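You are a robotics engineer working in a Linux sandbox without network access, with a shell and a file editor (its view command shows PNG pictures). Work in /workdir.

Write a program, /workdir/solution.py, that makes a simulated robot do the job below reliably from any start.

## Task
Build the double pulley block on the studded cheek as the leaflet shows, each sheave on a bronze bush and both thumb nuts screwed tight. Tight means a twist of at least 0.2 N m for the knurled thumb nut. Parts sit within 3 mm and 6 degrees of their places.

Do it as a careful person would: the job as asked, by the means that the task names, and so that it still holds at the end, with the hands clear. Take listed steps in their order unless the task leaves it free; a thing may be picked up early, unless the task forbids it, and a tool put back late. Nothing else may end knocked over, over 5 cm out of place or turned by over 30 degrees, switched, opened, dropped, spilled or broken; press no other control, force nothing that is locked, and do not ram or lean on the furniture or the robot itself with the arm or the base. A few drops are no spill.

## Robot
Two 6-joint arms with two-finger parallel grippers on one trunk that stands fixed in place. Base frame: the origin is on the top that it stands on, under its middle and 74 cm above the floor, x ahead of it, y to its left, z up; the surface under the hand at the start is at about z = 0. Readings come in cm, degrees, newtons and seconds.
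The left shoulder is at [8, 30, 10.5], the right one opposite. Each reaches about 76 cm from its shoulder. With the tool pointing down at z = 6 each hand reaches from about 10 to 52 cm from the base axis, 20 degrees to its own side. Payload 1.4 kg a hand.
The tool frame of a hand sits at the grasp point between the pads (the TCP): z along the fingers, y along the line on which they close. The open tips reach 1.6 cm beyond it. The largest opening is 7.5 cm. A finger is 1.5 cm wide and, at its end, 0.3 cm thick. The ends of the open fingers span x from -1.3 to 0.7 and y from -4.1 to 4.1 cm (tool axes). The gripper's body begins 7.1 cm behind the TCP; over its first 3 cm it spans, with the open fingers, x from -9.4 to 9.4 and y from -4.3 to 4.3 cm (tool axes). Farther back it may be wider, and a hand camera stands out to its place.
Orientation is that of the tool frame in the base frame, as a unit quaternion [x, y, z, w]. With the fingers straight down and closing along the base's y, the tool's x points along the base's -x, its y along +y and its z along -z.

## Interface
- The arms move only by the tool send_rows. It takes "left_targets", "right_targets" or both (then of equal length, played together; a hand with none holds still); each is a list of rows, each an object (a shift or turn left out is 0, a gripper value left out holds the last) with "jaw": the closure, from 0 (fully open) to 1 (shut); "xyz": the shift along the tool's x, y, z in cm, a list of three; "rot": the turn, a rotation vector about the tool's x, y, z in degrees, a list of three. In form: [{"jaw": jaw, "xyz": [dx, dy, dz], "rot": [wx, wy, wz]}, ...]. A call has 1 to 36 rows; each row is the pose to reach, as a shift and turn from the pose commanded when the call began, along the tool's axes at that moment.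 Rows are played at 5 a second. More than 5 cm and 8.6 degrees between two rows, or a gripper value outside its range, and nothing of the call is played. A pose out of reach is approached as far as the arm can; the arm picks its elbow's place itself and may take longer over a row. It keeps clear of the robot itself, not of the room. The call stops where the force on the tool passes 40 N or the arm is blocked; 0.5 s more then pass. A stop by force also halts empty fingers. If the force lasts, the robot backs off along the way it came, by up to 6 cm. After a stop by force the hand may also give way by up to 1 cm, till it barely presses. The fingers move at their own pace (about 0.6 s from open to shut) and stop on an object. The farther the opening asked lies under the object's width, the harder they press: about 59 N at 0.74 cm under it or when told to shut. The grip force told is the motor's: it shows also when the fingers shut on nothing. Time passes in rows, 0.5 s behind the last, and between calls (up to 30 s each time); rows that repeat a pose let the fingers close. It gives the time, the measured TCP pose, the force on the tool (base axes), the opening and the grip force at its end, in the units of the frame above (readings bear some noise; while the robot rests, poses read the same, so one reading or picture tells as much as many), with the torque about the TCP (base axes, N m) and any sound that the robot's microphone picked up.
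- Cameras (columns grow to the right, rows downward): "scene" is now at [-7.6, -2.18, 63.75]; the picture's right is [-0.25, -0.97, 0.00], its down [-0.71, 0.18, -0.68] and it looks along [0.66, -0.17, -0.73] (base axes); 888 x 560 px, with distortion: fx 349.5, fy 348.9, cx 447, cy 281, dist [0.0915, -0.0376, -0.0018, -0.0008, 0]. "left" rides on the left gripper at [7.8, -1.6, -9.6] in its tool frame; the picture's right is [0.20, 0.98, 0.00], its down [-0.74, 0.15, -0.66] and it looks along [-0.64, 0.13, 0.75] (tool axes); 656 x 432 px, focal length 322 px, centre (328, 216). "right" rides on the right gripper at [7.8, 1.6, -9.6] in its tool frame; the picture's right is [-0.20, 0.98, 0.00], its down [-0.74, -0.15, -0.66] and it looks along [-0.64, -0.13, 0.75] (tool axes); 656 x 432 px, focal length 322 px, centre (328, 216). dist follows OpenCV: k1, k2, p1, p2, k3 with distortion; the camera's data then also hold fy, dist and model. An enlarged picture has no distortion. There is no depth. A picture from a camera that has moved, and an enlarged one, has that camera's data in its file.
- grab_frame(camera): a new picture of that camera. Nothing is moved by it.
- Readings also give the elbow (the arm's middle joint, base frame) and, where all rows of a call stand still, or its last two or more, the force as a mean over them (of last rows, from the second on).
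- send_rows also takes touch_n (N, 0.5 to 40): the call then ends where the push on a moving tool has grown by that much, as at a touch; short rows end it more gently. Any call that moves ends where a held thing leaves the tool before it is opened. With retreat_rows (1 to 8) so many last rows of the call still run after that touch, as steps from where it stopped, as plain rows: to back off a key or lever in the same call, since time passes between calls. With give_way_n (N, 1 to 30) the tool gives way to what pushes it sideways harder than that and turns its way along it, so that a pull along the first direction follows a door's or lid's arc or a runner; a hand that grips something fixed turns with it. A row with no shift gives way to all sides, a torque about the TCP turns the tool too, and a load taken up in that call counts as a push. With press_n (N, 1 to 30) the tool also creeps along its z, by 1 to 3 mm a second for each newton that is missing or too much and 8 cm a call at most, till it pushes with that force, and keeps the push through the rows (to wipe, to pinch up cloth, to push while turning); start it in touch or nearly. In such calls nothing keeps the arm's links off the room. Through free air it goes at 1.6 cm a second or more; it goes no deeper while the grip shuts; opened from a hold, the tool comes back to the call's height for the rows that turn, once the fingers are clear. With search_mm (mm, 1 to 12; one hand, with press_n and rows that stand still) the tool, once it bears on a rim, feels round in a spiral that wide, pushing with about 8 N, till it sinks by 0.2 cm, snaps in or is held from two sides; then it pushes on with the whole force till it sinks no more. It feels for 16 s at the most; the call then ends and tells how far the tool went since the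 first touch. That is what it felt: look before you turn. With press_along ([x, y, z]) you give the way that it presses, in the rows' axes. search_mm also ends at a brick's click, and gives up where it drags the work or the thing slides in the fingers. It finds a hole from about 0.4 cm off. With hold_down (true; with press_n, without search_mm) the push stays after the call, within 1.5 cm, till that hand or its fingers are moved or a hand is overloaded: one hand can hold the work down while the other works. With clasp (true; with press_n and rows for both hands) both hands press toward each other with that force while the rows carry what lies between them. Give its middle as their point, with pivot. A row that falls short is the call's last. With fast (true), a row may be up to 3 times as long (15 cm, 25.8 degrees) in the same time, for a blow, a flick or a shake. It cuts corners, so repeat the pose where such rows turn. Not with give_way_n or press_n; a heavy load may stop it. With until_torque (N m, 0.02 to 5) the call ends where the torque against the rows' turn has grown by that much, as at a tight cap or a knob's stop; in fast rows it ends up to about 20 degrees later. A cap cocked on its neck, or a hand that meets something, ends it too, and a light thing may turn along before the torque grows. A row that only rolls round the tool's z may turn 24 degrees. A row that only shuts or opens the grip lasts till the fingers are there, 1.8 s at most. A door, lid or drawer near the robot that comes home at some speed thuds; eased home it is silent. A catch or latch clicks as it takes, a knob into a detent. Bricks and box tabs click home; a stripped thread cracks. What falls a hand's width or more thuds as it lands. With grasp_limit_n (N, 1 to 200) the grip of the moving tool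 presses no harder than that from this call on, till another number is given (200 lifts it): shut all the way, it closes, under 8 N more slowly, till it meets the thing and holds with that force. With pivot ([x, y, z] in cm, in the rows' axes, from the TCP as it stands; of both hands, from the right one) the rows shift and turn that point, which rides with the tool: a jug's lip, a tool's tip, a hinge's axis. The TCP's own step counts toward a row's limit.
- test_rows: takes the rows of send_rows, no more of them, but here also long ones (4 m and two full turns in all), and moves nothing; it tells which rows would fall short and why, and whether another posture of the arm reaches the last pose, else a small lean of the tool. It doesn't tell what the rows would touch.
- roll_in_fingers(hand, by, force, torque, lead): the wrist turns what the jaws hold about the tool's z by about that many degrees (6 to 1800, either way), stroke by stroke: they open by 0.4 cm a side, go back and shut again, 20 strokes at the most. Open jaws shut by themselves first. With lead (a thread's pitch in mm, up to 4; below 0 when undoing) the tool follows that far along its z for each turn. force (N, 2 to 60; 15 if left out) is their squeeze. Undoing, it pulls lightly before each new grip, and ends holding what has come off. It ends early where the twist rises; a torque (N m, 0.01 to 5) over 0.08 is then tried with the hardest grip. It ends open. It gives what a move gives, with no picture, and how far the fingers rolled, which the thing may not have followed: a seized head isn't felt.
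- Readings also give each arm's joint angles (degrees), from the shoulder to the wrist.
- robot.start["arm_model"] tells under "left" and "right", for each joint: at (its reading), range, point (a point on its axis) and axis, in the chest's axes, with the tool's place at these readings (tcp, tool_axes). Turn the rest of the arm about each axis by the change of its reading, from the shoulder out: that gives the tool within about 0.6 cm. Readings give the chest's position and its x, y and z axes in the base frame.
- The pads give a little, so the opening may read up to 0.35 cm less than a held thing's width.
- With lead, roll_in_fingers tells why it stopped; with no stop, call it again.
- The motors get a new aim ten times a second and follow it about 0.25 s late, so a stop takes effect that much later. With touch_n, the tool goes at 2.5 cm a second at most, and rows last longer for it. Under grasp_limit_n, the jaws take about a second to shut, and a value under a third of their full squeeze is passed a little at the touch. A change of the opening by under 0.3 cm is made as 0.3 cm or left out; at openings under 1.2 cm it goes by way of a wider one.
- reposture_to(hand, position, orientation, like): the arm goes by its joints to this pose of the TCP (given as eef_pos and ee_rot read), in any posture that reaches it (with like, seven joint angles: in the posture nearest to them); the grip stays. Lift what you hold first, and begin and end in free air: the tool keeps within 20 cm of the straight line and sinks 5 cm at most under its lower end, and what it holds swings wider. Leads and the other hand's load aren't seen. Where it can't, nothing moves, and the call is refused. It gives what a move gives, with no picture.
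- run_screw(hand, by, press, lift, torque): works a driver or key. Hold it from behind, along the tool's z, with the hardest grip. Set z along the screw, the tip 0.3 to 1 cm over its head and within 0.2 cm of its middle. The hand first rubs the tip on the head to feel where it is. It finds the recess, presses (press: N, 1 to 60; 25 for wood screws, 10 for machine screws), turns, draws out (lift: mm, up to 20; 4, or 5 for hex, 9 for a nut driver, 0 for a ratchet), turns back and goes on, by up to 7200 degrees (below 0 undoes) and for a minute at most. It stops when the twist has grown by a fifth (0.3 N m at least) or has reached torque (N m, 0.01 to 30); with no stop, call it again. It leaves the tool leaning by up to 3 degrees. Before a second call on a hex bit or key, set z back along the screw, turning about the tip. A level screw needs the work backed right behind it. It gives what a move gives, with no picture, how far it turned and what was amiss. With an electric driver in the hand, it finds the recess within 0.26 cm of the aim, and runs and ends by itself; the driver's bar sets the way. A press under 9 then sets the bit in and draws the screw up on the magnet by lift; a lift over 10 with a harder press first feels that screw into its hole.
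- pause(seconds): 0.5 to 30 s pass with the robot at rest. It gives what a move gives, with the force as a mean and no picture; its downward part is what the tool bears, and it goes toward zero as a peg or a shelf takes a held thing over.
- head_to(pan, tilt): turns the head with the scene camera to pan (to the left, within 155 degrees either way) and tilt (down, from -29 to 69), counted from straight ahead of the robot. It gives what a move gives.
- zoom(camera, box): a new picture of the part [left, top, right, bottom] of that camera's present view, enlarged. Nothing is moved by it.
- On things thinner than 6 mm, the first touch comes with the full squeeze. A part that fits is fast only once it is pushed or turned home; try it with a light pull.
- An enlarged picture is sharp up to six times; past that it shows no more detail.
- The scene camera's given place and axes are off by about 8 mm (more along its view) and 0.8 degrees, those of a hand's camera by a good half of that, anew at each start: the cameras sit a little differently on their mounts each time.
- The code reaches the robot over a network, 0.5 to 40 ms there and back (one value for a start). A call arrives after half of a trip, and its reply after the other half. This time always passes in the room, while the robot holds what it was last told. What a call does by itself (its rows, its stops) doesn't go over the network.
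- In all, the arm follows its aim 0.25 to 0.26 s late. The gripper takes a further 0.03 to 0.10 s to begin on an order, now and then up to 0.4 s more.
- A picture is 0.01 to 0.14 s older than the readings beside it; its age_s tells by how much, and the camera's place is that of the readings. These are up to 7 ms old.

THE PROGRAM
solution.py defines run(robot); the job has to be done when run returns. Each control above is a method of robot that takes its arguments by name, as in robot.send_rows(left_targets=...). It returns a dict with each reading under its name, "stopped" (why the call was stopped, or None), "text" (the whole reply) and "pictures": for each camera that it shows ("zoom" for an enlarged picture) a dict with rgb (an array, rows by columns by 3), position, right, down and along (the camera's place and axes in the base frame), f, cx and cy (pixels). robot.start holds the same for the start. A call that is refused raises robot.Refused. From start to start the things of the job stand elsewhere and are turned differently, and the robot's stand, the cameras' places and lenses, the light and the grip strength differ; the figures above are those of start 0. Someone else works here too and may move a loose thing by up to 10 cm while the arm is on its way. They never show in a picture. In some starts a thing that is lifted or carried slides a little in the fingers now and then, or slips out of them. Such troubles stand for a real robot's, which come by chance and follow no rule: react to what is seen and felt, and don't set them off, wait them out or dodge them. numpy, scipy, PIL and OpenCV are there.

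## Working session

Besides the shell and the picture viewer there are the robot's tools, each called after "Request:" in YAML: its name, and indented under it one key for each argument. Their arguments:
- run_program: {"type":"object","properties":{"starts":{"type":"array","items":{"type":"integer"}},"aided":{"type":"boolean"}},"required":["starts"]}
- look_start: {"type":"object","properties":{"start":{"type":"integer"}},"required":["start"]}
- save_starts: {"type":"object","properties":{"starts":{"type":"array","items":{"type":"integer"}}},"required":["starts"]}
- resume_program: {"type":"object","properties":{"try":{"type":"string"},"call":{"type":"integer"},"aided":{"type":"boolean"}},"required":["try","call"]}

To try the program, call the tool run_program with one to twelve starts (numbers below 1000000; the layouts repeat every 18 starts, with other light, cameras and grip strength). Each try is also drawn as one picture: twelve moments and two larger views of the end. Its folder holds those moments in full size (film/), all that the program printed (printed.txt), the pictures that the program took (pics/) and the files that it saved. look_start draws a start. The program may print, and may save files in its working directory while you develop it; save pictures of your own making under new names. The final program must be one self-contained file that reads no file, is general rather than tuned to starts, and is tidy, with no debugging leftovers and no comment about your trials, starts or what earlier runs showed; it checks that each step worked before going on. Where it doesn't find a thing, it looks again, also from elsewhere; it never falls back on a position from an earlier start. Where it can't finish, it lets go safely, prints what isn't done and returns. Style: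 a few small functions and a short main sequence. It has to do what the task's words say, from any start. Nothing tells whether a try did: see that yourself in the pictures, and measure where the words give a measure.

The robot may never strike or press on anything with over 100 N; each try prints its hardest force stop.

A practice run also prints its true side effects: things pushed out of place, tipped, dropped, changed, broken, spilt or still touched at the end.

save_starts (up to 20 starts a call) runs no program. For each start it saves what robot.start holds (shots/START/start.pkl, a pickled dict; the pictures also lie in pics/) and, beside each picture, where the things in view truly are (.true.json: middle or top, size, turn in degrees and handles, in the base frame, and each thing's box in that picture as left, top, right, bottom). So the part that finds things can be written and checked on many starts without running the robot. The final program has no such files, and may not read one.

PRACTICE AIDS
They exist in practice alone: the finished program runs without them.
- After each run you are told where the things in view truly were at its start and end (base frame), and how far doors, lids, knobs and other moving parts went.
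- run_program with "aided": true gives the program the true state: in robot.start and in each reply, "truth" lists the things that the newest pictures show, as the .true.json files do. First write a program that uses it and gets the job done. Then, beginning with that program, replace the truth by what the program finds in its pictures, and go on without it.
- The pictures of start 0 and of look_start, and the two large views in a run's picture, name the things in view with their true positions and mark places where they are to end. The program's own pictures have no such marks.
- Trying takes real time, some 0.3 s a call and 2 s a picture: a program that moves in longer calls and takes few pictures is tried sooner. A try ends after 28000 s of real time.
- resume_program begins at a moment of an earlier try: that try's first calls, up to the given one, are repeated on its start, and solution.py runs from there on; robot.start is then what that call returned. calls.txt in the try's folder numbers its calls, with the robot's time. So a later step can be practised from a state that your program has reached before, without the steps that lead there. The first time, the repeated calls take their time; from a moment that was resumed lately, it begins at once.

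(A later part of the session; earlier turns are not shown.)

```bash
cd /workdir; cat dev/src/40_hand.py dev/src/50_plan.py
```

```text
# ---------------------------------------------------------------- the hands

FULL_OPENING = 7.5


class Hand(Arm):
    """An arm with its camera. Its poses are true ones: it learns the errors of its joint readings."""

    def __init__(self, robot, side):
        super().__init__(side)
        self.robot, self.told, self.lens = robot, Arm(side), robot.start["pictures"][side]
        self.sightings, self.visit, self.load, self.held = [], 0, None, None
        self.note(robot.start)
        told_mount = inv(self.reading) @ camera_pose(self.lens)
        seen, _ = fit(View(self.lens, told_mount), fingers(self.opening), np.eye(4), [0.4] * 3 + [0.45] * 3, rounds=3)
        self.mount = inv(seen) @ told_mount

    def note(self, reply):
        self.reading = make_pose(reply[self.side + "_eef_pos"], Rotation.from_quat(reply[self.side + "_ee_rot"]))
        self.opening, self.aim = reply[self.side + "_opening"], self.reading
        return reply

    @property
    def joints(self):
        return self.told.joints_for(self.reading) + self.offsets

    @property
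    def pose(self):
        return self.tool_pose(self.joints)

    @property
    def solids(self):
        """The fingers and what they hold."""
        load = moved(self.load.shape, self.held) if self.load else []
        return moved(fingers(gripped_width(self.load.kind) if self.load else self.opening) + load, self.pose)

    def balls(self, opening=None):
        """Balls that cover the hand, opened at least that far, and its load."""
        balls = hand_balls(self.side, round(max(self.opening, opening or 0), 1))
        return np.vstack([balls, load_balls(self.load.kind, self.held)]) if self.load else balls

    def move(self, *targets, opening=None, pace=2.6, touching=False, **options):
        """Takes the tool through the targets, by pace cm a row at most.

        What a free move falls short by is made up for in the next one; after a move in touch it is not.
        """
        poses, limit = [self.aim], 22 if options.get("fast") else 8.3
        for target in targets:
            start, joints = poses[-1], np.clip(self.joints_for(target), *self.stops())
            step = difference(start, self.told.tool_pose(joints - self.offsets))
            count = int(max(norm(step[:3]) / pace, norm(step[3:]) / limit)) + 1
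            poses += [nudged(start, step * (row + 1) / count) for row in range(count)]
        jaw = {} if opening is None else {"jaw": float(np.clip(1 - opening / FULL_OPENING, 0, 1))}
        for first in range(0, len(poses) - 1, 36):
            steps = [difference(np.eye(4), inv(poses[first]) @ pose).tolist() for pose in poses[first + 1:first + 37]]
            rows = [{"xyz": step[:3], "rot": step[3:], **jaw} for step in steps]
            reply = self.note(self.robot.send_rows(**{self.side + "_targets": rows}, **options))
            if self.load and self.opening < gripped_width(self.load.kind) - 0.6:
                thing, self.load = self.load, None
                thing.lost = True
                raise Trouble(f"the {thing.kind} is not in the fingers")
            if reply["stopped"]:
                return reply
        if touching:
            self.aim = poses[-1]
        return reply

    def settle(self, target, tolerance=0.06):
        """Works the tool onto the target against the joints' friction."""
        for _ in range(5):
            miss = difference(self.pose, target)
            if norm(miss * [1, 1, 0.5, 0.04, 0.04, 0.06]) < tolerance:
                break
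            self.move(target)

    def lift(self, height):
        """Raises the fingertips, and any load, straight up to that height at least."""
        lowest = min(apply(self.pose, [0, 0, 1.6])[2], (self.pose @ self.held)[2, 3] if self.load else np.inf)
        if lowest < height - 0.5:
            self.move(shift(z=height - lowest) @ self.pose, pace=1.5)

    def set_opening(self, opening):
        self.visit += 1
        return self.move(self.pose, self.pose, opening=opening)

    def look(self, point, span):
        """An enlarged picture that shows about span cm round the point."""
        box = View(self.lens, self.pose @ self.mount).box_round(point, span)
        return View(self.robot.zoom(camera=self.side, box=box)["pictures"]["zoom"], self.pose @ self.mount)

    def learn(self, name, seen, height):
        """Corrects the joint offsets by the sighting of a thing that stands upright at a known height."""
        in_tool = inv(self.pose) @ seen
        del self.sightings[16:-40]
        self.sightings.append((f"{name} {self.visit}", self.joints - self.offsets, in_tool, height))
        groups = np.array([sighting[0] for sighting in self.sightings])
        same = groups[:, None] == groups

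        def misfit(offsets):
            poses = np.array([self.tool_pose(joints + offsets) @ local for _, joints, local, _ in self.sightings])
            wander = poses[:, :2, 3] - same @ poses[:, :2, 3] / same.sum(1, keepdims=True)
            heights = poses[:, 2, 3] - [sighting[3] for sighting in self.sightings]
            return np.r_[wander.ravel() / 0.1, heights / 0.12, poses[:, :2, 2].ravel() / 0.006,
                         offsets / [1, 1, 1, 2, 2, 3]]

        self.offsets = least_squares(misfit, self.offsets, loss="soft_l1", max_nfev=4).x
        return self.pose @ in_tool
# ---------------------------------------------------------------- planning

PARKED = {side: np.array([swing, -30.0, 122.0, -15.0, 0.0, 0.0]) for side, swing in (("left", 60), ("right", -60))}
PAD = np.array([-0.1, 0.0, 1.05])
DOWN = turn("y", 180)
NUT_OPENING, FORK_OPENING, NUT_SEAT, PITCH, TWIST = 4.2, 2.9, 6.25, 0.125, 0.35


@functools.lru_cache(maxsize=None)
def hand_balls(side, opening):
    """Balls (x, y, z, radius) that cover the hand and a margin round it, in the tool frame."""
    balls = []
    for z in (1.6, 1.2, 0.7, 0.1, -0.6, -1.4, -2.2, -3.1, -4.0, -4.8, -5.6):
        back, thick = (np.interp(z, Finger.HEIGHTS, sizes) for sizes in (Finger.BACKS, Finger.THICKS))
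        for x, y in itertools.product(np.linspace(back, Finger.FRONT, int(3 + 0.5 * (1.6 - z))), (0, thick)):
            balls += [(x, sign * (opening / 2 + y), z, 0.08 + 0.06 * (1.6 - z)) for sign in (-1, 1)]
    balls += [(x, y, -7.6, 1.8) for x in np.linspace(-9, -0.5, 5) for y in np.linspace(-3.3, 3.3, 4)]
    balls += [(-4.4, 0, z, 3.6) for z in (-11, -14, -17)]
    balls += list(np.linspace((0, 0, -12.5, 1.2), (7.8, 1.6 if side == "right" else -1.6, -9.6, 1.7), 5))
    return np.array(balls)


def load_balls(kind, held):
    """Balls that cover a held part and a margin round it, in the tool frame."""
    points = np.vstack([apply(held @ solid.pose, line[::3]) for solid in SHAPES[kind] for line in solid.lines([99, 0, 0])])
    return np.c_[points, np.full(len(points), 0.5)]


def body(arm, joints, balls):
    """The balls of hand and forearm in the base frame."""
    _, elbow, forearm, tool = arm.links(joints)
    line = np.vstack([np.linspace(elbow[:3, 3], forearm[:3, 3], 5), apply(forearm, [[0, 0, -WRIST], [4, 0, -WRIST]])])
    return np.vstack([np.c_[apply(tool, balls[:, :3]), balls[:, 3]], np.c_[line, np.full(len(line), 4.6)]])


def nearness(gaps):
    """A cost that grows as a gap closes, and is endless where it has."""
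    return np.where(gaps > 0, np.maximum(1.5 - gaps, 0) ** 2, np.inf)


def crowding(bodies, solids):
    """For each body the cost of its nearness to the bench and to the solids."""
    bodies = np.asarray(bodies)
    cost = np.where((bodies[..., 2] > bodies[..., 3]).all(1), 0.0, np.inf)
    for solid in solids:
        points, reach = apply(inv(solid.pose), bodies[..., :3]), bodies[..., 3:] + 1.5
        near = ((points > solid.low - reach) & (points < solid.high + reach)).all(-1)
        gaps = np.full(near.shape, 1.5)
        gaps[near] = solid.gap(points[near]) - bodies[near, 3]
        cost += nearness(gaps.min(1))
    return cost


@functools.lru_cache(maxsize=None)
def robot_solids(side):
    """The arms' feet, and the other arm as it is parked."""
    other = Arm("left" if side == "right" else "right")
    shoulder, elbow, forearm, tool = (link[:3, 3] for link in other.links(PARKED[other.side]))
    line = np.vstack([np.linspace(a, b, 8) for a, b in ((shoulder, elbow), (elbow, forearm), (forearm, tool))])
    feet = [Round([(5.5, 0), (5.5, 14)]).moved(shift(x, y)) for x, y, _ in BASES.values()]
    return feet + [Balls(np.c_[line, np.full(len(line), 7.0)])]


def hindrance(arm, postures, balls, solids):
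    """For each posture the cost of coming near the solids, the arm itself or the other arm's parking place."""
    bodies = np.array([body(arm, posture, balls) for posture in postures])
    hands = np.array([apply(inv(arm.links(posture)[0]), points[:len(balls), :3]) for posture, points in zip(postures, bodies)])
    from_upper_arm = (norm(np.minimum(hands, [np.inf, np.inf, 0]), axis=2) - balls[:, 3]).min(1)
    stretch = 0.005 * np.maximum(40 - np.asarray(postures)[:, 2], 0) ** 2
    return crowding(bodies, solids + robot_solids(arm.side)) + nearness(from_upper_arm - 5.2) + stretch


def rate(arm, options, balls, solids):
    """The cost of each option, a list of tool poses that the arm has to take."""
    joints, (low, high) = np.array([[arm.joints_for(pose) for pose in poses] for poses in options]), arm.stops(0.5)
    slacks = np.minimum(joints - low, high - joints).min((1, 2))
    costs = np.where(slacks > 0, 0.03 * np.maximum(10 - slacks, 0) ** 2 + 0.002 * abs(joints[:, 0, 5]), np.inf)
    usable = np.isfinite(costs)
    for postures in np.swapaxes(joints[usable], 0, 1) if usable.any() else ():
        costs[usable] += hindrance(arm, postures, balls, solids)
    return costs


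def grasp_for(thing, yaw, lean):
    """A tool pose in the thing's frame that puts the pads on its middle, as far as what it lies on allows."""
    leaning = tilt_of(thing.pose) > 20
    raised = leaning or thing.pose[2, 3] > 1.2
    corner = (1.6 - PAD[2]) * np.cos(np.radians(lean)) + 0.6 * abs(np.sin(np.radians(lean)))
    height = 4.8 if thing.kind == "cheek" else max(height_of(thing.kind) / 2, 0 if raised else corner + 0.2)
    return shift(z=height) @ turn("z", yaw) @ turn("y", -lean) @ DOWN @ shift(*-PAD) @ shift(z=-0.2 * leaning)


def hover_for(thing, grasp):
    """The grasp drawn back along the fingers until they are above all low things."""
    rise = max(thing.pose[2, 3] + height_of(thing.kind), 2.6) + 1.5 - apply(grasp, [0, 0, 1.6])[2]
    return grasp @ shift(z=-rise / max(-grasp[2, 2], 0.5))


def approach_opening(kind):
    return min(gripped_width(kind) + 1.3, 7.1)


def pick_options(arms, thing, solids):
    """The ways to pick the thing up as (cost, arm, grasp in the thing's frame), the best first."""
    yaws = (0, 180) if thing.kind in PLATES[1:] else range(0, 360, 10)
    leans = (0, 6, 12, 18, 24, 30, 35, 40, 44, 47, -10, -20, -30, -40) if tilt_of(thing.pose) < 8 else range(-70, 71, 5)
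    ways = [(grasp_for(thing, yaw, lean), lean) for yaw in yaws for lean in leans]
    ways = [(local, lean) for local, lean in ways if abs((thing.pose @ local)[2, 1]) < 0.25]
    paths = [[pose, shift(z=1) @ pose, hover_for(thing, pose)] for pose in (thing.pose @ local for local, _ in ways)]
    options = []
    for arm in arms:
        costs = rate(arm, paths, hand_balls(arm.side, approach_opening(thing.kind)), solids)
        costs += 0.03 * norm(thing.middle - arm.base)
        options += [(cost + 0.1 * abs(lean), arm, local) for cost, (local, lean) in zip(costs, ways) if cost < np.inf]
    return sorted(options, key=FIRST)


def resting_height(held):
    """How far above its seat a held part is let go, so that the fingertips stay clear."""
    return max(0.25 - apply(inv(held), [[-0.6, 0, 1.6], [0.6, 0, 1.6]])[:, 2].min(), 0.1)


def viewing_pose(side, kind, over):
    """The tool pose from which the camera sees the block past the held part."""
    return shift(z=0.4) @ over @ shift(y=(4 if side == "left" else -4) if kind in PLATES else 0)


def seat_option(arm, kind, held, seat, solids):
    """The best turn of the seat about its axis for putting the held part on it, or None."""
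    yaws = (0, 180) if kind in PLATES else range(0, 360, 10)
    paths, viewing = [], []
    for yaw in yaws:
        low = seat @ turn("z", yaw) @ inv(held)
        over = shift(z=(2.0 if kind == "cheek" else STUD_TOP + 0.5) - seat[2, 3]) @ low
        paths.append([shift(z=resting_height(held)) @ low, over])
        viewing.append(arm.joints_for(shift(z=0.3) @ viewing_pose(arm.side, kind, over)))
    balls = hand_balls(arm.side, round(gripped_width(kind) + 0.8, 1))
    costs = rate(arm, paths, balls, solids) + hindrance(arm, viewing, np.vstack([balls, load_balls(kind, held)]), solids)
    if kind == "hook plate":
        hooks = [np.c_[apply(seat @ turn("z", yaw), circle(2.3, 0) + [10.8, 0, 0]), np.full(52, 0.7)] for yaw in yaws]
        costs += crowding(hooks, solids)
    return yaws[costs.argmin()] if costs.min() < np.inf else None


def detours(arm, start, goal):
    """Pairs of postures to pass between two others, with a cost: low and short ones first, then any."""
    def via(joints, height, drawn_in):
        pose = arm.tool_pose(joints)
        outward = pose[:2, 3] - arm.base[:2]
        return arm.joints_for(shift(*(-outward * drawn_in / norm(outward)), max(height - pose[2, 3], 0)) @ pose)

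    top, random = max(arm.tool_pose(start)[2, 3], arm.tool_pose(goal)[2, 3]), np.random.default_rng()
    for rise, first, last in itertools.product((0, 3, 7, 12), (0, 8), (0, 8)):
        yield 0.1 * rise + 0.05 * (first + last), via(start, top + rise, first), via(goal, top + rise, last)
    for _ in range(200):
        yield 3, *(via(end, top + random.uniform(0, 12), random.uniform(-4, 10)) + random.normal(0, [10, 0, 0, 6, 0, 25])
                   for end in (start, goal))


def route(arm, start, goal, balls, solids):
    """Tool poses a row apart along a free way between two postures."""
    best, least = (np.inf, None), hindrance(arm, [goal], balls, solids)[0]
    for extra, *vias in detours(arm, start, goal) if least < np.inf else ():
        if best[0] < least + extra + 0.5:
            break
        corners, postures = [start, *np.clip(vias, *arm.stops(3)), goal], [start]
        for a, b in zip(corners, corners[1:]):
            length = norm(arm.tool_pose(a)[:3, 3] - arm.tool_pose(b)[:3, 3])
            spin = abs(b - a)[[0, 4, 5]].sum() + abs((b - a)[1:4].sum())
            postures += list(np.linspace(a, b, int(max(length / 2.5, spin / 7, abs(b - a)[:3].max() / 4)) + 2)[1:])
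        on_the_way = [posture for posture in postures[1:-1] if abs(posture - start).max() > 3] + [goal]
        best = min(best, (hindrance(arm, on_the_way, balls, solids).max() + extra, postures), key=FIRST)
    if best[0] == np.inf:
        raise Trouble("there is no free way for the arm")
    return [arm.tool_pose(posture) for posture in best[1][1:]]


def work_spot(block, solids):
    """The pose for the cheek where both arms reach it and there is room round it; its own if that will do."""
    spots = [block.pose] + [shift(x, y) @ turn("z", yaw) for x in np.arange(16, 33, 1.5)
                            for y in np.arange(-12, 13, 1.5) for yaw in range(0, 180, 15)]
    rim = np.array([[x, y, 0.9] for x, y in ((-5, 0), (-2.5, 1), (0, 1.3), (2.5, 1), (5, 0), (2.5, -1), (0, -1.3), (-2.5, -1))])
    points = np.array([apply(spot, rim) for spot in spots])
    studs = points[:, [0, 4]]
    reach = np.max([norm(studs[..., :2] - base[:2], axis=2).max(1) for base in BASES.values()], axis=0)
    costs = 0.3 * np.maximum(reach - 39, 0) ** 2 + 0.3 * np.maximum(18 - norm(studs, axis=2).min(1), 0) ** 2
    for solid in solids:
        wanted = 14 if solid.high[2] > 8 else 6
        costs += np.maximum(wanted - solid.gap(apply(inv(solid.pose), points)).min(1), 0) ** 2
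    costs += [spot[0, 0] ** 2 for spot in spots]
    costs[0] -= 2
    return spots[costs.argmin()]


def nut_grip(arm, nut, roll):
    """The upright tool pose that grips a nut on its stud, with the wrist rolled that far."""
    return shift(*nut[:2, 3], nut[2, 3] + 1.9) @ turn("z", arm.swing_to(nut[:2, 3]) + roll) @ DOWN


def screwing_plan(arms, nut, other, solids):
    """The arm that turns the nut and the rolls of its stroke; the other arm and its pose astride the other nut."""
    away = np.degrees(np.arctan2(*(other - nut)[1::-1, 3]))
    forks = [shift(*other[:3, 3]) @ turn("z", away + yaw) @ shift(-1.2, 0, 0.25 + 0.58 * np.sin(np.radians(lean)))
             @ turn("y", lean) @ turn("z", roll) @ DOWN @ shift(z=-1.6)
             for yaw in range(-45, 46, 15) for lean in range(25, 76, 5) for roll in (0, 180)]
    rolls, plans = np.arange(100, -101, -10), []
    for arm, helper in itertools.permutations(arms):
        grips, balls = [nut_grip(arm, nut, roll) for roll in rolls], hand_balls(arm.side, NUT_OPENING)
        usable = rate(arm, [[shift(z=0.6) @ grip] for grip in grips], balls, solids) < np.inf
        worker = [Balls(np.vstack([body(arm, arm.joints_for(shift(z=z) @ grip), balls) for z in (0, 3)])) for grip in grips]
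        costs = rate(helper, [[fork, shift(z=3) @ fork] for fork in forks], hand_balls(helper.side, NUT_OPENING), solids)
        for cost, fork in zip(costs, forks):
            if cost < np.inf:
                held = body(helper, helper.joints_for(fork), hand_balls(helper.side, FORK_OPENING))
                free = usable & [(solid.gap(held[:, :3]) - held[:, 3]).min() > 0.8 for solid in worker]
                stroke = max((rolls[free & (np.cumsum(~free) == run)] for run in range(len(rolls))), key=len)
                if len(stroke) > 4:
                    askew = abs(fork[:2, 1] @ turn("z", away)[:2, 0])
                    plans.append((cost + 60 / len(stroke) + 2 * askew**2 + 2 * fork[2, 2], arm, stroke, helper, fork))
    if not plans:
        raise Trouble("there is no room to turn the nut")
    return min(plans, key=FIRST)[1:]
```

```bash
cd /workdir; cat dev/src/60_survey.py
```

```text
# ---------------------------------------------------------------- the bench

class Bench:
    """The robot's hands and what is known of the things before it."""

    def __init__(self, robot):
        self.robot, self.things = robot, [Thing("pole", np.eye(4))]
        self.hands = {side: Hand(robot, side) for side in BASES}
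        self.scene_error, self.refuted, self.pending, self.setbacks = np.eye(4), [], None, 0

    def all(self, *kinds):
        return [thing for thing in self.things if thing.kind in kinds]

    @property
    def block(self):
        return self.all("cheek")[0]

    @property
    def holder(self):
        return next((hand for hand in self.hands.values() if hand.load), None)

    def other(self, hand):
        return next(other for other in self.hands.values() if other is not hand)

    def solids(self, *but):
        return [solid for thing in self.things if thing not in but for solid in thing.solids]

    def correct(self, seen, drift):
        """Shifts all that only the scene camera has seen toward the drift of one thing, unless that was moved."""
        step = shift(*0.6 * drift * (norm(drift) < 2.5))
        self.scene_error = step @ self.scene_error
        for thing in self.things:
            if thing is not seen and thing.kind not in ("pole", "cheek"):
                thing.pose = step @ thing.pose


def drive(bench, hand, goal, opening=None):
    """Takes the hand to the goal by a free way."""
    other, opening = bench.other(hand), None if hand.load else opening
    solids = bench.solids(hand.load) + [Balls(body(other, other.joints, other.balls()))]
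    for _ in range(2):
        way = route(hand, hand.joints, hand.joints_for(goal), hand.balls(opening), solids)
        if hand.move(*way, opening=opening)["stopped"]:
            break
        if norm(difference(hand.pose, goal) * [1, 1, 1, 0.1, 0.1, 0.1]) < 3:
            return hand.settle(goal, 0.4)
    raise Trouble(f"the {hand.side} arm did not get there")


def park(bench, hand):
    parked = hand.tool_pose(PARKED[hand.side] + [0, 0, 0, 0, 0, 90 if hand.load else 0])
    if norm(difference(hand.pose, parked)[:3]) > 3:
        drive(bench, hand, parked)


def travel(bench, hand, goal, opening=None):
    """Takes the hand to the goal, with the other arm out of the way."""
    park(bench, bench.other(hand))
    drive(bench, hand, goal, opening)


# ---------------------------------------------------------------- measuring with the hand cameras

VIEWPOINTS = [(0, 0, 1, -5), (0, 0, 1, 5), (60, 0, 2, 0), (0, 20, 3, 0), (-60, 0, 2, 0)]


def spread_for(thing, shifted, tilted):
    return [shifted] * 3 + [tilted, tilted, tilted if thing.kind in OBLONG or tilt_of(thing.pose) > 8 else 0]


def in_the_way(bench, thing):
    """The solids that may hide the thing."""
    hands = bench.hands.values()
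    return [solid for hand in hands for solid in hand.solids] + bench.solids(thing, *(hand.load for hand in hands))


def locate(view, thing, reach, blockers):
    """The thing's pose in the view, within reach of where it was, and the quality of that fit."""
    start = levelled(thing.pose, thing.pose[2, 3]) if thing.parts else thing.pose
    turns = [nudged(start, [0, 0, 0, 0, 0, yaw]) for yaw in (range(-12, 13, 4) if thing.kind in OBLONG else [0])]
    guesses = [start] + [pose for _, pose in (search(view, thing.shape, turns, reach, 3, blockers) if reach else [])]
    spread = [0.2, 0.2, 0.2, 0.15, 0.15, 2] if thing.parts else spread_for(thing, 0.2, 2)
    return max((fit(view, thing.shape, guess, spread, blockers) for guess in guesses), key=LAST)


def sight(bench, hand, thing, reach=0.0, least=0.5):
    """Measures the thing's pose with the hand's camera, and gives its drift."""
    view = hand.look(thing.middle, 2.4 * thing.shape[0].high[0] + 2 * reach + 2)
    pose, quality = locate(view, thing, reach, in_the_way(bench, thing))
    if quality < least:
        thing.lost = True
        bench.refuted.append(copy.copy(thing))
        raise Trouble(f"the {thing.kind} is not where it was")
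    if tilt_of(thing.pose) < 8 and not thing.parts:
        pose = hand.learn(id(thing), pose, thing.level)
    drift, thing.pose = pose[:2, 3] - thing.pose[:2, 3], pose
    return drift


def glance(bench, hand):
    """Corrects the block's place by what the camera sees of it past the load."""
    block = bench.block
    view = hand.look(block.middle, 17)
    pose, quality = fit(view, block.shape, block.pose, [0.15, 0.15, 0, 0, 0, 0], in_the_way(bench, block))
    if quality > 0.45:
        block.pose = pose


def check_hold(hand):
    """Measures how the load sits in the fingers."""
    load = Thing(hand.load.kind, hand.pose @ hand.held)
    view = hand.look(load.middle, 2.4 * load.shape[0].high[0] + 3)
    fits = [fit(view, load.shape, hand.pose @ hand.held, spread_for(load, 0.2 * wide, 3 * wide), hand.solids[:2], rounds)
            for wide, rounds in ((1, 2), (3, 4))]
    pose, quality = fits[fits[1][1] > fits[0][1] + 0.05]
    if quality < 0.45:
        raise Trouble(f"the {load.kind} has shifted in the fingers")
    hand.held = inv(hand.pose) @ pose


def check_seat(bench, hand, part):
    """Measures the block and how high the part lies on it, which has to be about as high as its seat."""
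    block, play = bench.block, 0.3 if part.kind == "nut" else 0.15
    sight(bench, hand, block, 1.5)
    seated = Thing(part.kind, block.pose @ part.pose)
    view = hand.look(seated.middle, 2.4 * seated.shape[0].high[0] + 3)
    others = moved(SHAPES["cheek"] + [solid for other in block.parts if other is not part for solid in other.solids], block.pose)
    pose, quality = fit(view, seated.shape, seated.pose, [0.08, 0.08, play, 1, 1, 0], in_the_way(bench, block) + others)
    height = (inv(block.pose) @ pose)[2, 3]
    if quality < 0.4 or abs(height - part.pose[2, 3]) > 2.3 * play:
        raise Trouble(f"the {part.kind} is not on its seat")
    return height


def visit(bench, hand, thing, number):
    """Takes the hand to one of the postures from which it sees the thing; it leans out if the thing is far."""
    roll, lean, ahead, aside = VIEWPOINTS[number % len(VIEWPOINTS)]
    above = shift(*thing.middle[:2], 5) @ turn("z", hand.swing_to(thing.middle))
    poses = [above @ turn("y", -lean - more) @ turn("z", roll) @ DOWN @ shift(ahead, aside, -6.5) for more in range(0, 41, 8)]
    costs = rate(hand, [[pose] for pose in poses], hand.balls(FULL_OPENING), bench.solids(hand.load)) + range(len(poses))
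    if costs.min() == np.inf:
        raise Trouble(f"the {hand.side} hand cannot get a view of the {thing.kind}")
    travel(bench, hand, poses[costs.argmin()], FULL_OPENING)


def calibrate(bench):
    """Looks at the cheek from several postures, which shows the errors of each arm's readings and of its place."""
    places = []
    for hand in bench.hands.values():
        hand.visit, misses = hand.visit + 1, 0
        for number in range(len(VIEWPOINTS)):
            try:
                visit(bench, hand, bench.block, number)
                sight(bench, hand, bench.block, 2.0)
            except Trouble:
                misses += 1
                if misses > 2:
                    raise
        places.append(bench.block.pose[:2, 3].copy())
    bench.block.pose[:2, 3] = np.mean(places, axis=0)
    for hand, place in zip(bench.hands.values(), places):
        hand.base[:2] += np.clip(bench.block.pose[:2, 3] - place, -1.5, 1.5)


# ---------------------------------------------------------------- finding the things

COUNTS = {"cheek": 1, "hook plate": 1, "top cheek": 1, "stand": 1, "sheave": 2, "nut": 2, "washer": 2, "bush": 2, "spacer": 4}
LOOKOUTS = [(25, 0), (-15, -100), (-80, 0), (-105, 100), (-25, 0)]


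def slid(pose, eye, height):
    """The pose slid along the line of sight to that height."""
    ray = pose[:3, 3] - eye
    return shift(*ray * (height - pose[2, 3]) / ray[2]) @ pose


def find_leaflet(view):
    """The leaflet stands where a pale face of its size, turned to the robot, stands out most."""
    pale = cv2.morphologyEx(view.lab[..., 0] - norm(view.lab[..., 1:], axis=2), cv2.MORPH_CLOSE, np.ones((15, 15)))
    pale, guesses = cv2.GaussianBlur(pale, (0, 0), 2), []
    border = np.array([(a, 0, b) for end in (-1, 1) for step in np.linspace(-1, 1, 9) for a, b in ((end, step), (step, end))])
    rings = [apply(LEAFLET_FACE.pose, border * [21 + by, 0, 14.85 + by] + [0, 0, 14.85]) for by in (-1.5, 1.5)]
    places = np.array(list(itertools.product(np.arange(20, 90, 1.2), np.arange(-60, 60, 1.2), [0])))
    for yaw in range(-180, 1, 3):
        inside, outside = (view.sample(view.pixels(places[:, None] + apply(turn("z", yaw), ring)), pale) for ring in rings)
        scores = np.tanh((inside - outside) / 25).mean(1)
        guesses.append((scores.max(), shift(*places[scores.argmax()]) @ turn("z", yaw)))
    score, guess = max(guesses, key=FIRST)
    if score < 0.35:
        raise Trouble("the leaflet is not in view")
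    pose, _ = fit(view, [LEAFLET_FACE], guess, [0.8, 0.8, 0.8, 0.5, 0.5, 2], rounds=3)
    return Thing("leaflet", levelled(slid(pose, view.eye, 0.9), 0))


def scene_look(bench, box):
    picture = bench.robot.zoom(camera="scene", box=box)["pictures"]["zoom"]
    return View(picture, bench.scene_error @ camera_pose(picture))


def bench_views(bench, hand=None):
    """Enlarged pictures (middle, half width, view) of the squares of the bench that a camera shows."""
    lens = hand.lens if hand else bench.robot.grab_frame(camera="scene")["pictures"]["scene"]
    whole = View(lens, hand.pose @ hand.mount if hand else camera_pose(lens))
    if not bench.all("leaflet"):
        bench.things.append(find_leaflet(scene_look(bench, [0, 0, *whole.size.tolist()])))
    squares = [np.array([x, y, 0.0]) for x in range(-10, 71, 20) for y in range(-80, 81, 20)]
    squares = [middle for middle in squares if whole.shows(middle) and norm(middle[:2] - whole.eye[:2]) < 1.6 * whole.eye[2]
               and min(norm(middle - base) for base in BASES.values()) < 72
               and apply(inv(bench.all("leaflet")[0].pose), middle)[1] < 24]
    return [(middle, 10, hand.look(middle, 30) if hand else scene_look(bench, whole.box_round(middle, 30))) for middle in squares]


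def stand_view(bench, number):
    """A close look at the washers' stand, with the camera's pose taken from the stand."""
    stand = bench.all("stand")[0]
    hand = min(bench.hands.values(), key=lambda hand: norm(stand.middle - hand.base))
    visit(bench, hand, stand, number)
    view = hand.look(stand.middle, 18)
    view.pose = stand.pose @ inv(locate(view, stand, 3.5, hand.solids)[0]) @ view.pose
    return stand.pose[:3, 3], 5, view


def outlooks(bench, missing):
    """Sets of pictures of the bench, each from elsewhere or with an arm elsewhere, for as long as things are missing."""
    yield bench_views(bench)
    for number in (2, 4, 3):
        with contextlib.suppress(Trouble):
            if "washer" in missing() and bench.all("stand"):
                yield [stand_view(bench, number)]
    for (swing, roll), (side, sign) in itertools.product(LOOKOUTS, (("right", 1), ("left", -1))):
        with contextlib.suppress(Trouble):
            hand = bench.hands[side]
            if missing():
                travel(bench, hand, hand.tool_pose([sign * swing, -5, 98, -8, 0, sign * roll]), FULL_OPENING)
                yield bench_views(bench)
            if missing():
                yield bench_views(bench, hand)


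def candidates(views, shape, turns, blockers):
    """The best (merit, pose, view) for the shape, which lies in one of the given turns."""
    guesses, height = [], shape[0].high[2] if tilt_of(turns[0]) < 8 else 1.8
    for middle, half, view in views:
        count = int(half * height / (0.15 * view.eye[2])) + 1
        for x, y in itertools.product((np.arange(count) * 2 + 1 - count) * half / count, repeat=2):
            place = middle + [x, y, 0]
            poses = [shift(*place) @ pose for pose in turns if abs(pose[:3, 2] @ (place - view.eye)) > 0.3 * norm(place - view.eye)]
            guesses += [(score, pose, view) for score, pose in (search(view, shape, poses, half / count + 0.2, 3) if poses else [])]
    guesses = ((score, pose, view) for score, pose, view in sorted(guesses, key=FIRST, reverse=True)
               if not hidden(pose[None, :3, 3] + [0, 0, 1], view.eye, blockers))
    for score, guess, view in itertools.islice(guesses, 20 if shape[0].high[0] < 2 else 8):
        pose, quality = fit(view, shape, guess, [0.2, 0.2, 0.3, 1, 1, 3 if len(turns) > 1 else 0], rounds=1)
        yield score + quality, pose, view


def hook_mismatch(view, pose):
    """How far the colour where the hook would be differs from that of the plate."""
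    body = view.sample(view.pixels(apply(pose, circle(1.5, 0.8) + [2.3, 0, 0]))[None])[0]
    hook = view.sample(view.pixels(apply(pose, HOOK_LINE))[None])[0]
    return np.percentile(norm((hook - np.median(body, axis=0)) * [0.5, 1, 1], axis=1), 70)


def metal_mismatch(view, kind, pose):
    """From 0 to 1, how far a part is from the colour of its metal: yellow for bronze and brass, grey for steel."""
    ring = apply(pose, circle(0.8 * SHAPES[kind][0].high[0], height_of(kind) / 2))
    yellow = np.median(view.sample(view.pixels(ring)[None])[0, :, 2])
    excess = {"bush": 22 - yellow, "nut": 22 - yellow, "spacer": yellow - 12, "washer": yellow - 12}
    return np.clip(excess.get(kind, 0) / 15, 0, 1)


def finds_of(bench, views, kind, toppled):
    """Likely (merit, kind, pose, eye) for things of the kind, upright or toppled. A top cheek may be the hook plate."""
    known = bench.block if kind == "cheek" and bench.all(kind) else Thing(kind, np.eye(4))
    height = {"top cheek": 1.8, "washer": 1.5}.get(kind, 0)
    turns = [shift(z=height) @ turn("z", yaw_of(known.pose) + yaw) for yaw in (range(-90, 90, 9) if kind in OBLONG else [0])]
    if toppled:
        turns = [shift(z=1.4) @ turn("z", yaw) @ turn("y", 44 if kind == "washer" else 90) @ shift(z=-height_of(kind) / 2)
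                 for yaw in range(0, 360 if kind == "washer" else 180, 15)]
    for merit, pose, view in candidates(views, known.shape, turns, bench.all("leaflet")[0].solids):
        merit -= 0.1 * toppled + 0.4 * metal_mismatch(view, kind, pose)
        if merit > (0.68 if kind == "stand" or known.parts else 0.95):
            yield merit, kind, pose, view.eye
            for end in (pose, pose @ turn("z", 180)) if kind == "top cheek" else ():
                if hook_mismatch(view, end) < 12:
                    yield merit - hook_mismatch(view, end) / 10, "hook plate", end, view.eye


def laid_down(kind, pose, eye, things):
    """The thing, slid along the line of sight until it rests on what is beneath it."""
    dip = SHAPES[kind][0].high[0] * np.sin(np.radians(tilt_of(pose))) * (tilt_of(pose) > 8)
    racks = [thing.solids[0] for thing in things if thing.kind == "rack"]
    props = [(2.2, post) for thing in things if thing.kind == "stand" and not dip for post in thing.solids[1:]]
    props += [(0.8, thing.solids[0]) for thing in things if thing.kind in ("stand", "rack")]
    if kind in PLATES[1:]:
        props = [(1.8, rack) for rack in racks or [Box([-200, -200, 0], [200, 200, 1])]]
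    for level, prop in props:
        resting = slid(pose, eye, level + dip)
        if (abs(apply(inv(prop.pose), resting[:3, 3]) - (prop.high + prop.low) / 2) < (prop.high - prop.low) / 2)[:2].all():
            return Thing(kind, levelled(resting, level))
    return Thing(kind, levelled(slid(pose, eye, dip), 0))


def sort_out(bench, finds, things, wanted):
    """Adds to the things the best finds that neither overlap nor hide each other, as many of each kind as wanted."""
    def rank(find):
        merit, kind, pose, _ = find
        doubts = sum(old.kind == kind and apart(old.pose, pose) < 2.5 and abs(tilt_of(old.pose) - tilt_of(pose)) < 20
                     for old in bench.refuted)
        return (OBLONG + (kind,)).index(kind), 0.15 * doubts - merit

    def distinct(thing, other):
        one_view = thing.kind == "washer" or norm(eyes[thing] - eyes.get(other, 0)) < 1
        return norm(other.middle - thing.middle) > (1.3 if other.kind != thing.kind else 3 if one_view else 5.5)

    eyes = {}
    for _, kind, pose, eye in sorted(finds, key=rank):
        thing = laid_down(kind, pose, eye, things)
        eyes[thing] = eye
        rim = apply(thing.pose, circle(0.8 * SHAPES[kind][0].high[1], SHAPES[kind][0].high[2]))
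        screens = [solid for other in things for solid in other.solids if solid.high[2] < 50]
        propped = kind != "washer" or tilt_of(thing.pose) < 8 or thing.pose[2, 3] > 1.2
        if (propped and sum(other.kind == kind for other in things) < wanted[kind] and hidden(rim, eye, screens).mean() < 0.6
                and all(distinct(thing, other) for other in things if other.kind not in ("rack", "stand"))):
            things = things + [thing]
            if kind == "cheek" and bench.all(kind):
                thing.parts = bench.block.parts
            if kind == "hook plate" and all(other.kind != "rack" for other in things):
                things.append(Thing("rack", shift(z=-1.8) @ thing.pose))
    return things


def survey(bench, needed=tuple(COUNTS)):
    """Finds the block and the loose parts, and looks again from elsewhere for any needed ones that are missing."""
    loads = [hand.load for hand in bench.hands.values() if hand.load]
    taken = loads + [part for block in bench.all("cheek") for part in block.parts]
    wanted = {kind: count - sum(thing.kind == kind for thing in taken) for kind, count in COUNTS.items()}
    earlier = [(0, thing.kind, thing.pose, thing.middle + [0, 0, 40]) for thing in bench.things
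               if thing.kind in wanted and thing not in loads and (thing.kind == "cheek" or not thing.lost)]
    finds, fixtures = [], [thing for thing in bench.all("rack", "stand", "cheek") if not thing.lost and thing not in loads]
    found = fixtures

    def missing():
        return [kind for kind, count in wanted.items() if sum(thing.kind == kind for thing in found) < count]

    for views in outlooks(bench, lambda: set(missing()) & set(needed)):
        hands = [solid for hand in bench.hands.values() if hand.load for solid in hand.solids[2:]]
        for toppled in (False, True):
            for kind in sorted({kind.replace("hook plate", "top cheek") for kind in missing()} - set(OBLONG if toppled else ())):
                finds += [find for find in finds_of(bench, views, kind, toppled)
                          if not hidden(apply(find[2], circle(0.6, height_of(kind))), find[3], hands).any()]
            found = sort_out(bench, finds + earlier, bench.all("pole", "leaflet") + fixtures, wanted)
        bench.things = found + loads
    if not bench.all("cheek"):
        raise Trouble("the cheek is nowhere to be seen")
```

```bash
cd /workdir; cat dev/src/70_job.py; cat dev/sol_dev.py
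```

```text
# ---------------------------------------------------------------- handling the parts

def choose_grasp(bench, thing, seat):
    """The hand and the grasp that serve both for picking the thing up and for putting it on its seat."""
    solids = bench.solids(thing)
    options = pick_options(bench.hands.values(), Thing(thing.kind, levelled(thing.pose, thing.level)), solids)
    luck = np.random.default_rng(bench.setbacks).uniform(0, bench.setbacks, len(options))
    for index in np.argsort(luck + [cost for cost, _, _ in options])[:60]:
        _, hand, local = options[index]
        if seat_option(hand, thing.kind, inv(local), seat, solids) is not None:
            return hand, local
    raise Trouble(f"there is no way to grip the {thing.kind}")


def pick(bench, thing, seat):
    """Picks the thing up in a way that suits the seat, and gives the hand that holds it."""
    for _ in range(3):
        hand, local = choose_grasp(bench, thing, seat)
        travel(bench, hand, hover_for(thing, thing.pose @ local), approach_opening(thing.kind))
        drift = sight(bench, hand, thing, 3 + 0.5 * bench.setbacks)
        bench.correct(thing, drift)
        if norm(drift) < 0.7:
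            break
    hand.settle(hover_for(thing, thing.pose @ local), 0.15)
    sight(bench, hand, thing)
    grasp = thing.pose @ local
    hand.move(shift(z=0.3) @ grasp, pace=1.0)
    hand.settle(grasp, 0.08)
    if thing.kind == "washer" and thing.pose[2, 3] < 1.2 and tilt_of(thing.pose) < 20:
        hand.move(shift(z=-0.45) @ grasp, touching=True)
    held = inv(hand.pose) @ thing.pose
    hand.set_opening(0)
    hand.load, hand.held = thing, shift(y=-(held @ shift(z=height_of(thing.kind) / 2))[1, 3]) @ held
    hand.move(shift(z=1.4) @ grasp, pace=0.7)
    hand.settle(hover_for(thing, grasp), 0.3)
    return hand


def let_go(hand):
    """Opens the fingers a little and lifts them straight up, clear of the studs."""
    if hand.load:
        thing, hand.load = hand.load, None
        thing.pose = hand.pose @ hand.held
        hand.set_opening(gripped_width(thing.kind) + 0.8)
    hand.lift(STUD_TOP + 1.4)


def set_down(bench, hand, spot):
    """Puts the load down on the bench."""
    down, bench.pending = spot @ inv(hand.held), None
    travel(bench, hand, shift(z=3) @ down)
    hand.settle(shift(z=0.5) @ down, 0.2)
    hand.move(shift(z=-0.4) @ down, pace=0.4, touching=True)
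    let_go(hand)


def move_cheek(bench):
    """Brings the cheek to a free place that both arms reach."""
    block = bench.block
    spot = work_spot(block, bench.solids(block))
    if spot is not block.pose:
        hand = bench.holder or pick(bench, block, spot)
        check_hold(hand)
        set_down(bench, hand, spot @ turn("z", seat_option(hand, "cheek", hand.held, spot, bench.solids(block)) or 0))
        sight(bench, hand, block, 1.0)


def thread_on(bench, hand, seat):
    """Lowers the load over the tip of its stud, axle or bush, and on to its seat."""
    kind, block = hand.load.kind, bench.block
    entry = {"bush": AXLE_TOP, "sheave": seat[2, 3] + height_of("bush")}.get(kind, STUD_TOP) - seat[2, 3]

    def aim(height):
        return block.pose @ shift(z=height) @ seat @ inv(hand.held)

    hand.settle(viewing_pose(hand.side, kind, aim(STUD_TOP + 0.5 - seat[2, 3])), 0.2)
    for _ in range(4):
        hand.settle(viewing_pose(hand.side, kind, aim(entry + 0.4)), 0.15)
        check_hold(hand)
        sight(bench, hand, block, 0.5)
        hand.move(aim(entry + 0.5), pace=1.0)
        for _ in range(5):
            hand.settle(aim(entry + 0.35), 0.06)
            glance(bench, hand)
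            if norm(difference(hand.pose, aim(entry + 0.35))[:2]) < 0.1:
                break
        low = aim(entry - 0.9)
        for radius in (0, 0.15, 0.25):
            hand.move(*[shift(x, y) @ low for x, y, _ in circle(radius, 0)[::2] if radius], low, pace=0.4, touching=True)
            if difference(aim(entry), hand.pose)[2] < -0.5:
                rest = aim(resting_height(hand.held))
                for _ in range(3):
                    if difference(rest, hand.pose)[2] > 0.15 and kind != "nut":
                        hand.aim = hand.reading
                        hand.move(rest, pace=0.8)
                return
        hand.settle(aim(entry + 0.7), 0.2)
    raise Trouble(f"the {kind} does not go on")


def put_on(bench, hand, seat):
    """Carries the load to the block and leaves it on its seat."""
    thing, block = hand.load, bench.block
    check_hold(hand)
    yaw = seat_option(hand, thing.kind, hand.held, block.pose @ seat, bench.solids(thing))
    if yaw is None:
        raise Trouble(f"there is no way to put the {thing.kind} on")
    seat = seat @ turn("z", yaw)
    over = block.pose @ shift(z=STUD_TOP + 0.5 - seat[2, 3]) @ seat @ inv(hand.held)
    travel(bench, hand, viewing_pose(hand.side, thing.kind, over))
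    sight(bench, hand, block, 2.5)
    bench.pending = Thing(thing.kind, seat)
    thread_on(bench, hand, seat)
    let_go(hand)
    bench.things.remove(thing)


def confirm(bench, hand):
    """Counts the pending part as part of the block, if the hand's camera sees it on its seat."""
    part = bench.pending
    bench.block.parts.append(part)
    try:
        height = check_seat(bench, hand, part)
    except Trouble:
        bench.block.parts.remove(part)
        raise
    bench.pending = None
    if part.kind == "nut":
        part.pose[2, 3] = height


def add_part(bench, kind, seat):
    """Fetches a part and puts it on its seat, unless an earlier attempt has left it there."""
    block, hand = bench.block, bench.holder
    if bench.pending and not hand:
        looker = list(bench.hands.values())[bench.setbacks % 2]
        try:
            visit(bench, looker, block, bench.setbacks)
            return confirm(bench, looker)
        except Trouble:
            if sum(thing.kind == kind for thing in bench.things + block.parts) < COUNTS[kind]:
                raise
    if not bench.all(kind):
        raise Trouble(f"no {kind} is to be seen")
    hand = hand or pick(bench, min(bench.all(kind), key=lambda thing: apart(thing.pose, block.pose)), block.pose @ seat)
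    put_on(bench, hand, seat)
    confirm(bench, hand)


# ---------------------------------------------------------------- screwing the nuts tight

def steady(bench, hand, fork):
    """Sets the fingers astride a nut, in a pose given in the block's frame, so that the block cannot turn."""
    block = bench.block
    travel(bench, hand, shift(z=3) @ block.pose @ fork, NUT_OPENING)
    sight(bench, hand, block, 1.5, least=0.4)
    hand.settle(shift(z=2.5) @ block.pose @ fork, 0.15)
    hand.move(block.pose @ fork, pace=1.0)
    hand.settle(block.pose @ fork, 0.15)
    hand.set_opening(FORK_OPENING)


def stroke(hand, nut, home, rolls):
    """Grips the nut, turns it through the rolls while keeping it near home, and lets go.

    Gives the angle, and whether the twist ended the stroke.
    """
    back = shift(*np.clip(home - nut[:2, 3], -0.4, 0.4))
    grips = [nut_grip(hand, back @ nut, roll) for roll in np.linspace(rolls[0], rolls[-1], (rolls[0] - rolls[-1]) // 7)]
    first = nut_grip(hand, nut, rolls[0])
    hand.settle(shift(z=difference(first, hand.pose)[2]) @ first, 0.3)
    hand.settle(first, 0.15)
    hand.set_opening(0)
    if abs(hand.opening - gripped_width("nut")) > 0.6:
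        raise Trouble("the nut is not in the fingers")
    before = hand.joints[5]
    stopped = hand.move(*grips[1:], touching=True, until_torque=TWIST)["stopped"]
    angle, twisted = abs(hand.joints[5] - before), "torque" in (stopped or "") and hand.opening > 2
    hand.set_opening(NUT_OPENING)
    hand.move(*grips[int(angle / 7.5) // 2 * 2::-2], fast=True)
    return angle, twisted


def tighten(bench, at_hook):
    """Screws a nut down and tight with one hand while the other steadies the block."""
    block = bench.block
    hook = next(part for part in block.parts if part.kind == "hook plate")
    nut, other = sorted(block.parts[-2:], key=lambda nut: nut.pose[0, 3] * hook.pose[0, 0], reverse=at_hook)
    seat = block.pose @ shift(nut.pose[0, 3], 0, NUT_SEAT)
    hand, rolls, helper, fork = screwing_plan(bench.hands.values(), seat, block.pose @ other.pose, bench.solids())
    steady(bench, helper, inv(block.pose) @ fork)
    drive(bench, hand, shift(z=2.5) @ nut_grip(hand, block.pose @ nut.pose, rolls[0]), NUT_OPENING)
    sight(bench, hand, block, 1.5)
    home, turned, stops = (block.pose @ nut.pose)[:2, 3], 0, 0
    while stops < 2:
        if turned > 3600:
            raise Trouble("the nut does not come tight")
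        angle, stopped = stroke(hand, block.pose @ nut.pose, home, rolls)
        sight(bench, hand, block, 1.5)
        nut.pose[2, 3] = max(nut.pose[2, 3] - PITCH * angle / 360, NUT_SEAT)
        turned, stops = turned + max(angle, 30), (stops + 1) * stopped
    hand.lift(STUD_TOP + 1.4)
    nut.pose[2, 3] = check_seat(bench, hand, nut)
    if nut.pose[2, 3] > NUT_SEAT + 0.2:
        raise Trouble("the nut has stuck above its seat")
    nut.pose[2, 3] = NUT_SEAT
    clear_hands(bench, put_back=False)


# ---------------------------------------------------------------- the job

STACK = [("bush", 0, 0.8), ("sheave", 0, 0.8), ("spacer", 1, 0.8), ("spacer", -1, 0.8), ("hook plate", 0, 2.6),
         ("bush", 0, 3.4), ("sheave", 0, 3.4), ("spacer", 1, 3.4), ("spacer", -1, 3.4), ("top cheek", 0, 5.2),
         ("washer", 1, 6.0), ("washer", -1, 6.0), ("nut", 1, 7.0), ("nut", -1, 7.0)]
STEPS = [("finding the cheek", functools.partial(survey, needed=["cheek"])), ("placing the cheek", move_cheek),
         ("measuring the cheek", calibrate), ("finding the parts", survey)]
STEPS += [(f"putting on a {kind}", functools.partial(add_part, kind=kind, seat=shift(stud * STUD_X, 0, height)))
          for kind, stud, height in STACK]
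STEPS += [("tightening a nut", functools.partial(tighten, at_hook=at_hook)) for at_hook in (False, True)]


def make_room(bench):
    """Draws the arms in and swings them aside, and turns the head to the bench."""
    for hand in bench.hands.values():
        corners = [hand.joints, PARKED[hand.side] * [0, 1, 1, 1, 1, 1], PARKED[hand.side]]
        hand.move(*[hand.tool_pose(joints) for a, b in zip(corners, corners[1:]) for joints in np.linspace(a, b, 6)[1:]])
    bench.robot.head_to(pan=bench.robot.start["head pan, tilt"][0], tilt=54)


def clear_hands(bench, put_back):
    """Lifts the hands off the work and parks them. A load is kept, or put back where it was."""
    for hand in sorted(bench.hands.values(), key=lambda hand: hand.pose[2, 2]):
        if not hand.load and hand.opening < NUT_OPENING - 0.3:
            hand.set_opening(hand.opening + 1.2)
        hand.lift(STUD_TOP + 1.4)
        if hand.load and put_back:
            set_down(bench, hand, hand.load.pose)
        park(bench, hand)


def attempt(bench, step):
    """Tries the step until it works; after each setback it looks over the bench anew."""
    for bench.setbacks in range(6):
        try:
            if bench.setbacks:
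                clear_hands(bench, put_back=bench.setbacks % 2 == 0)
                survey(bench)
            step(bench)
            return True
        except Exception as trouble:
            print("Setback:", trouble)
    return False


def run(robot):
    bench = Bench(robot)
    make_room(bench)
    left = list(itertools.dropwhile(lambda step: attempt(bench, step[1]), STEPS))
    with contextlib.suppress(Trouble, robot.Refused):
        clear_hands(bench, put_back=True)
    print("Not done: " + ", ".join(name for name, _ in left) if left else "The block is built and both nuts are tight.")
import sys; sys.path.insert(0,'/workdir/dev')
from harness import *
def run(robot): full(robot)
```

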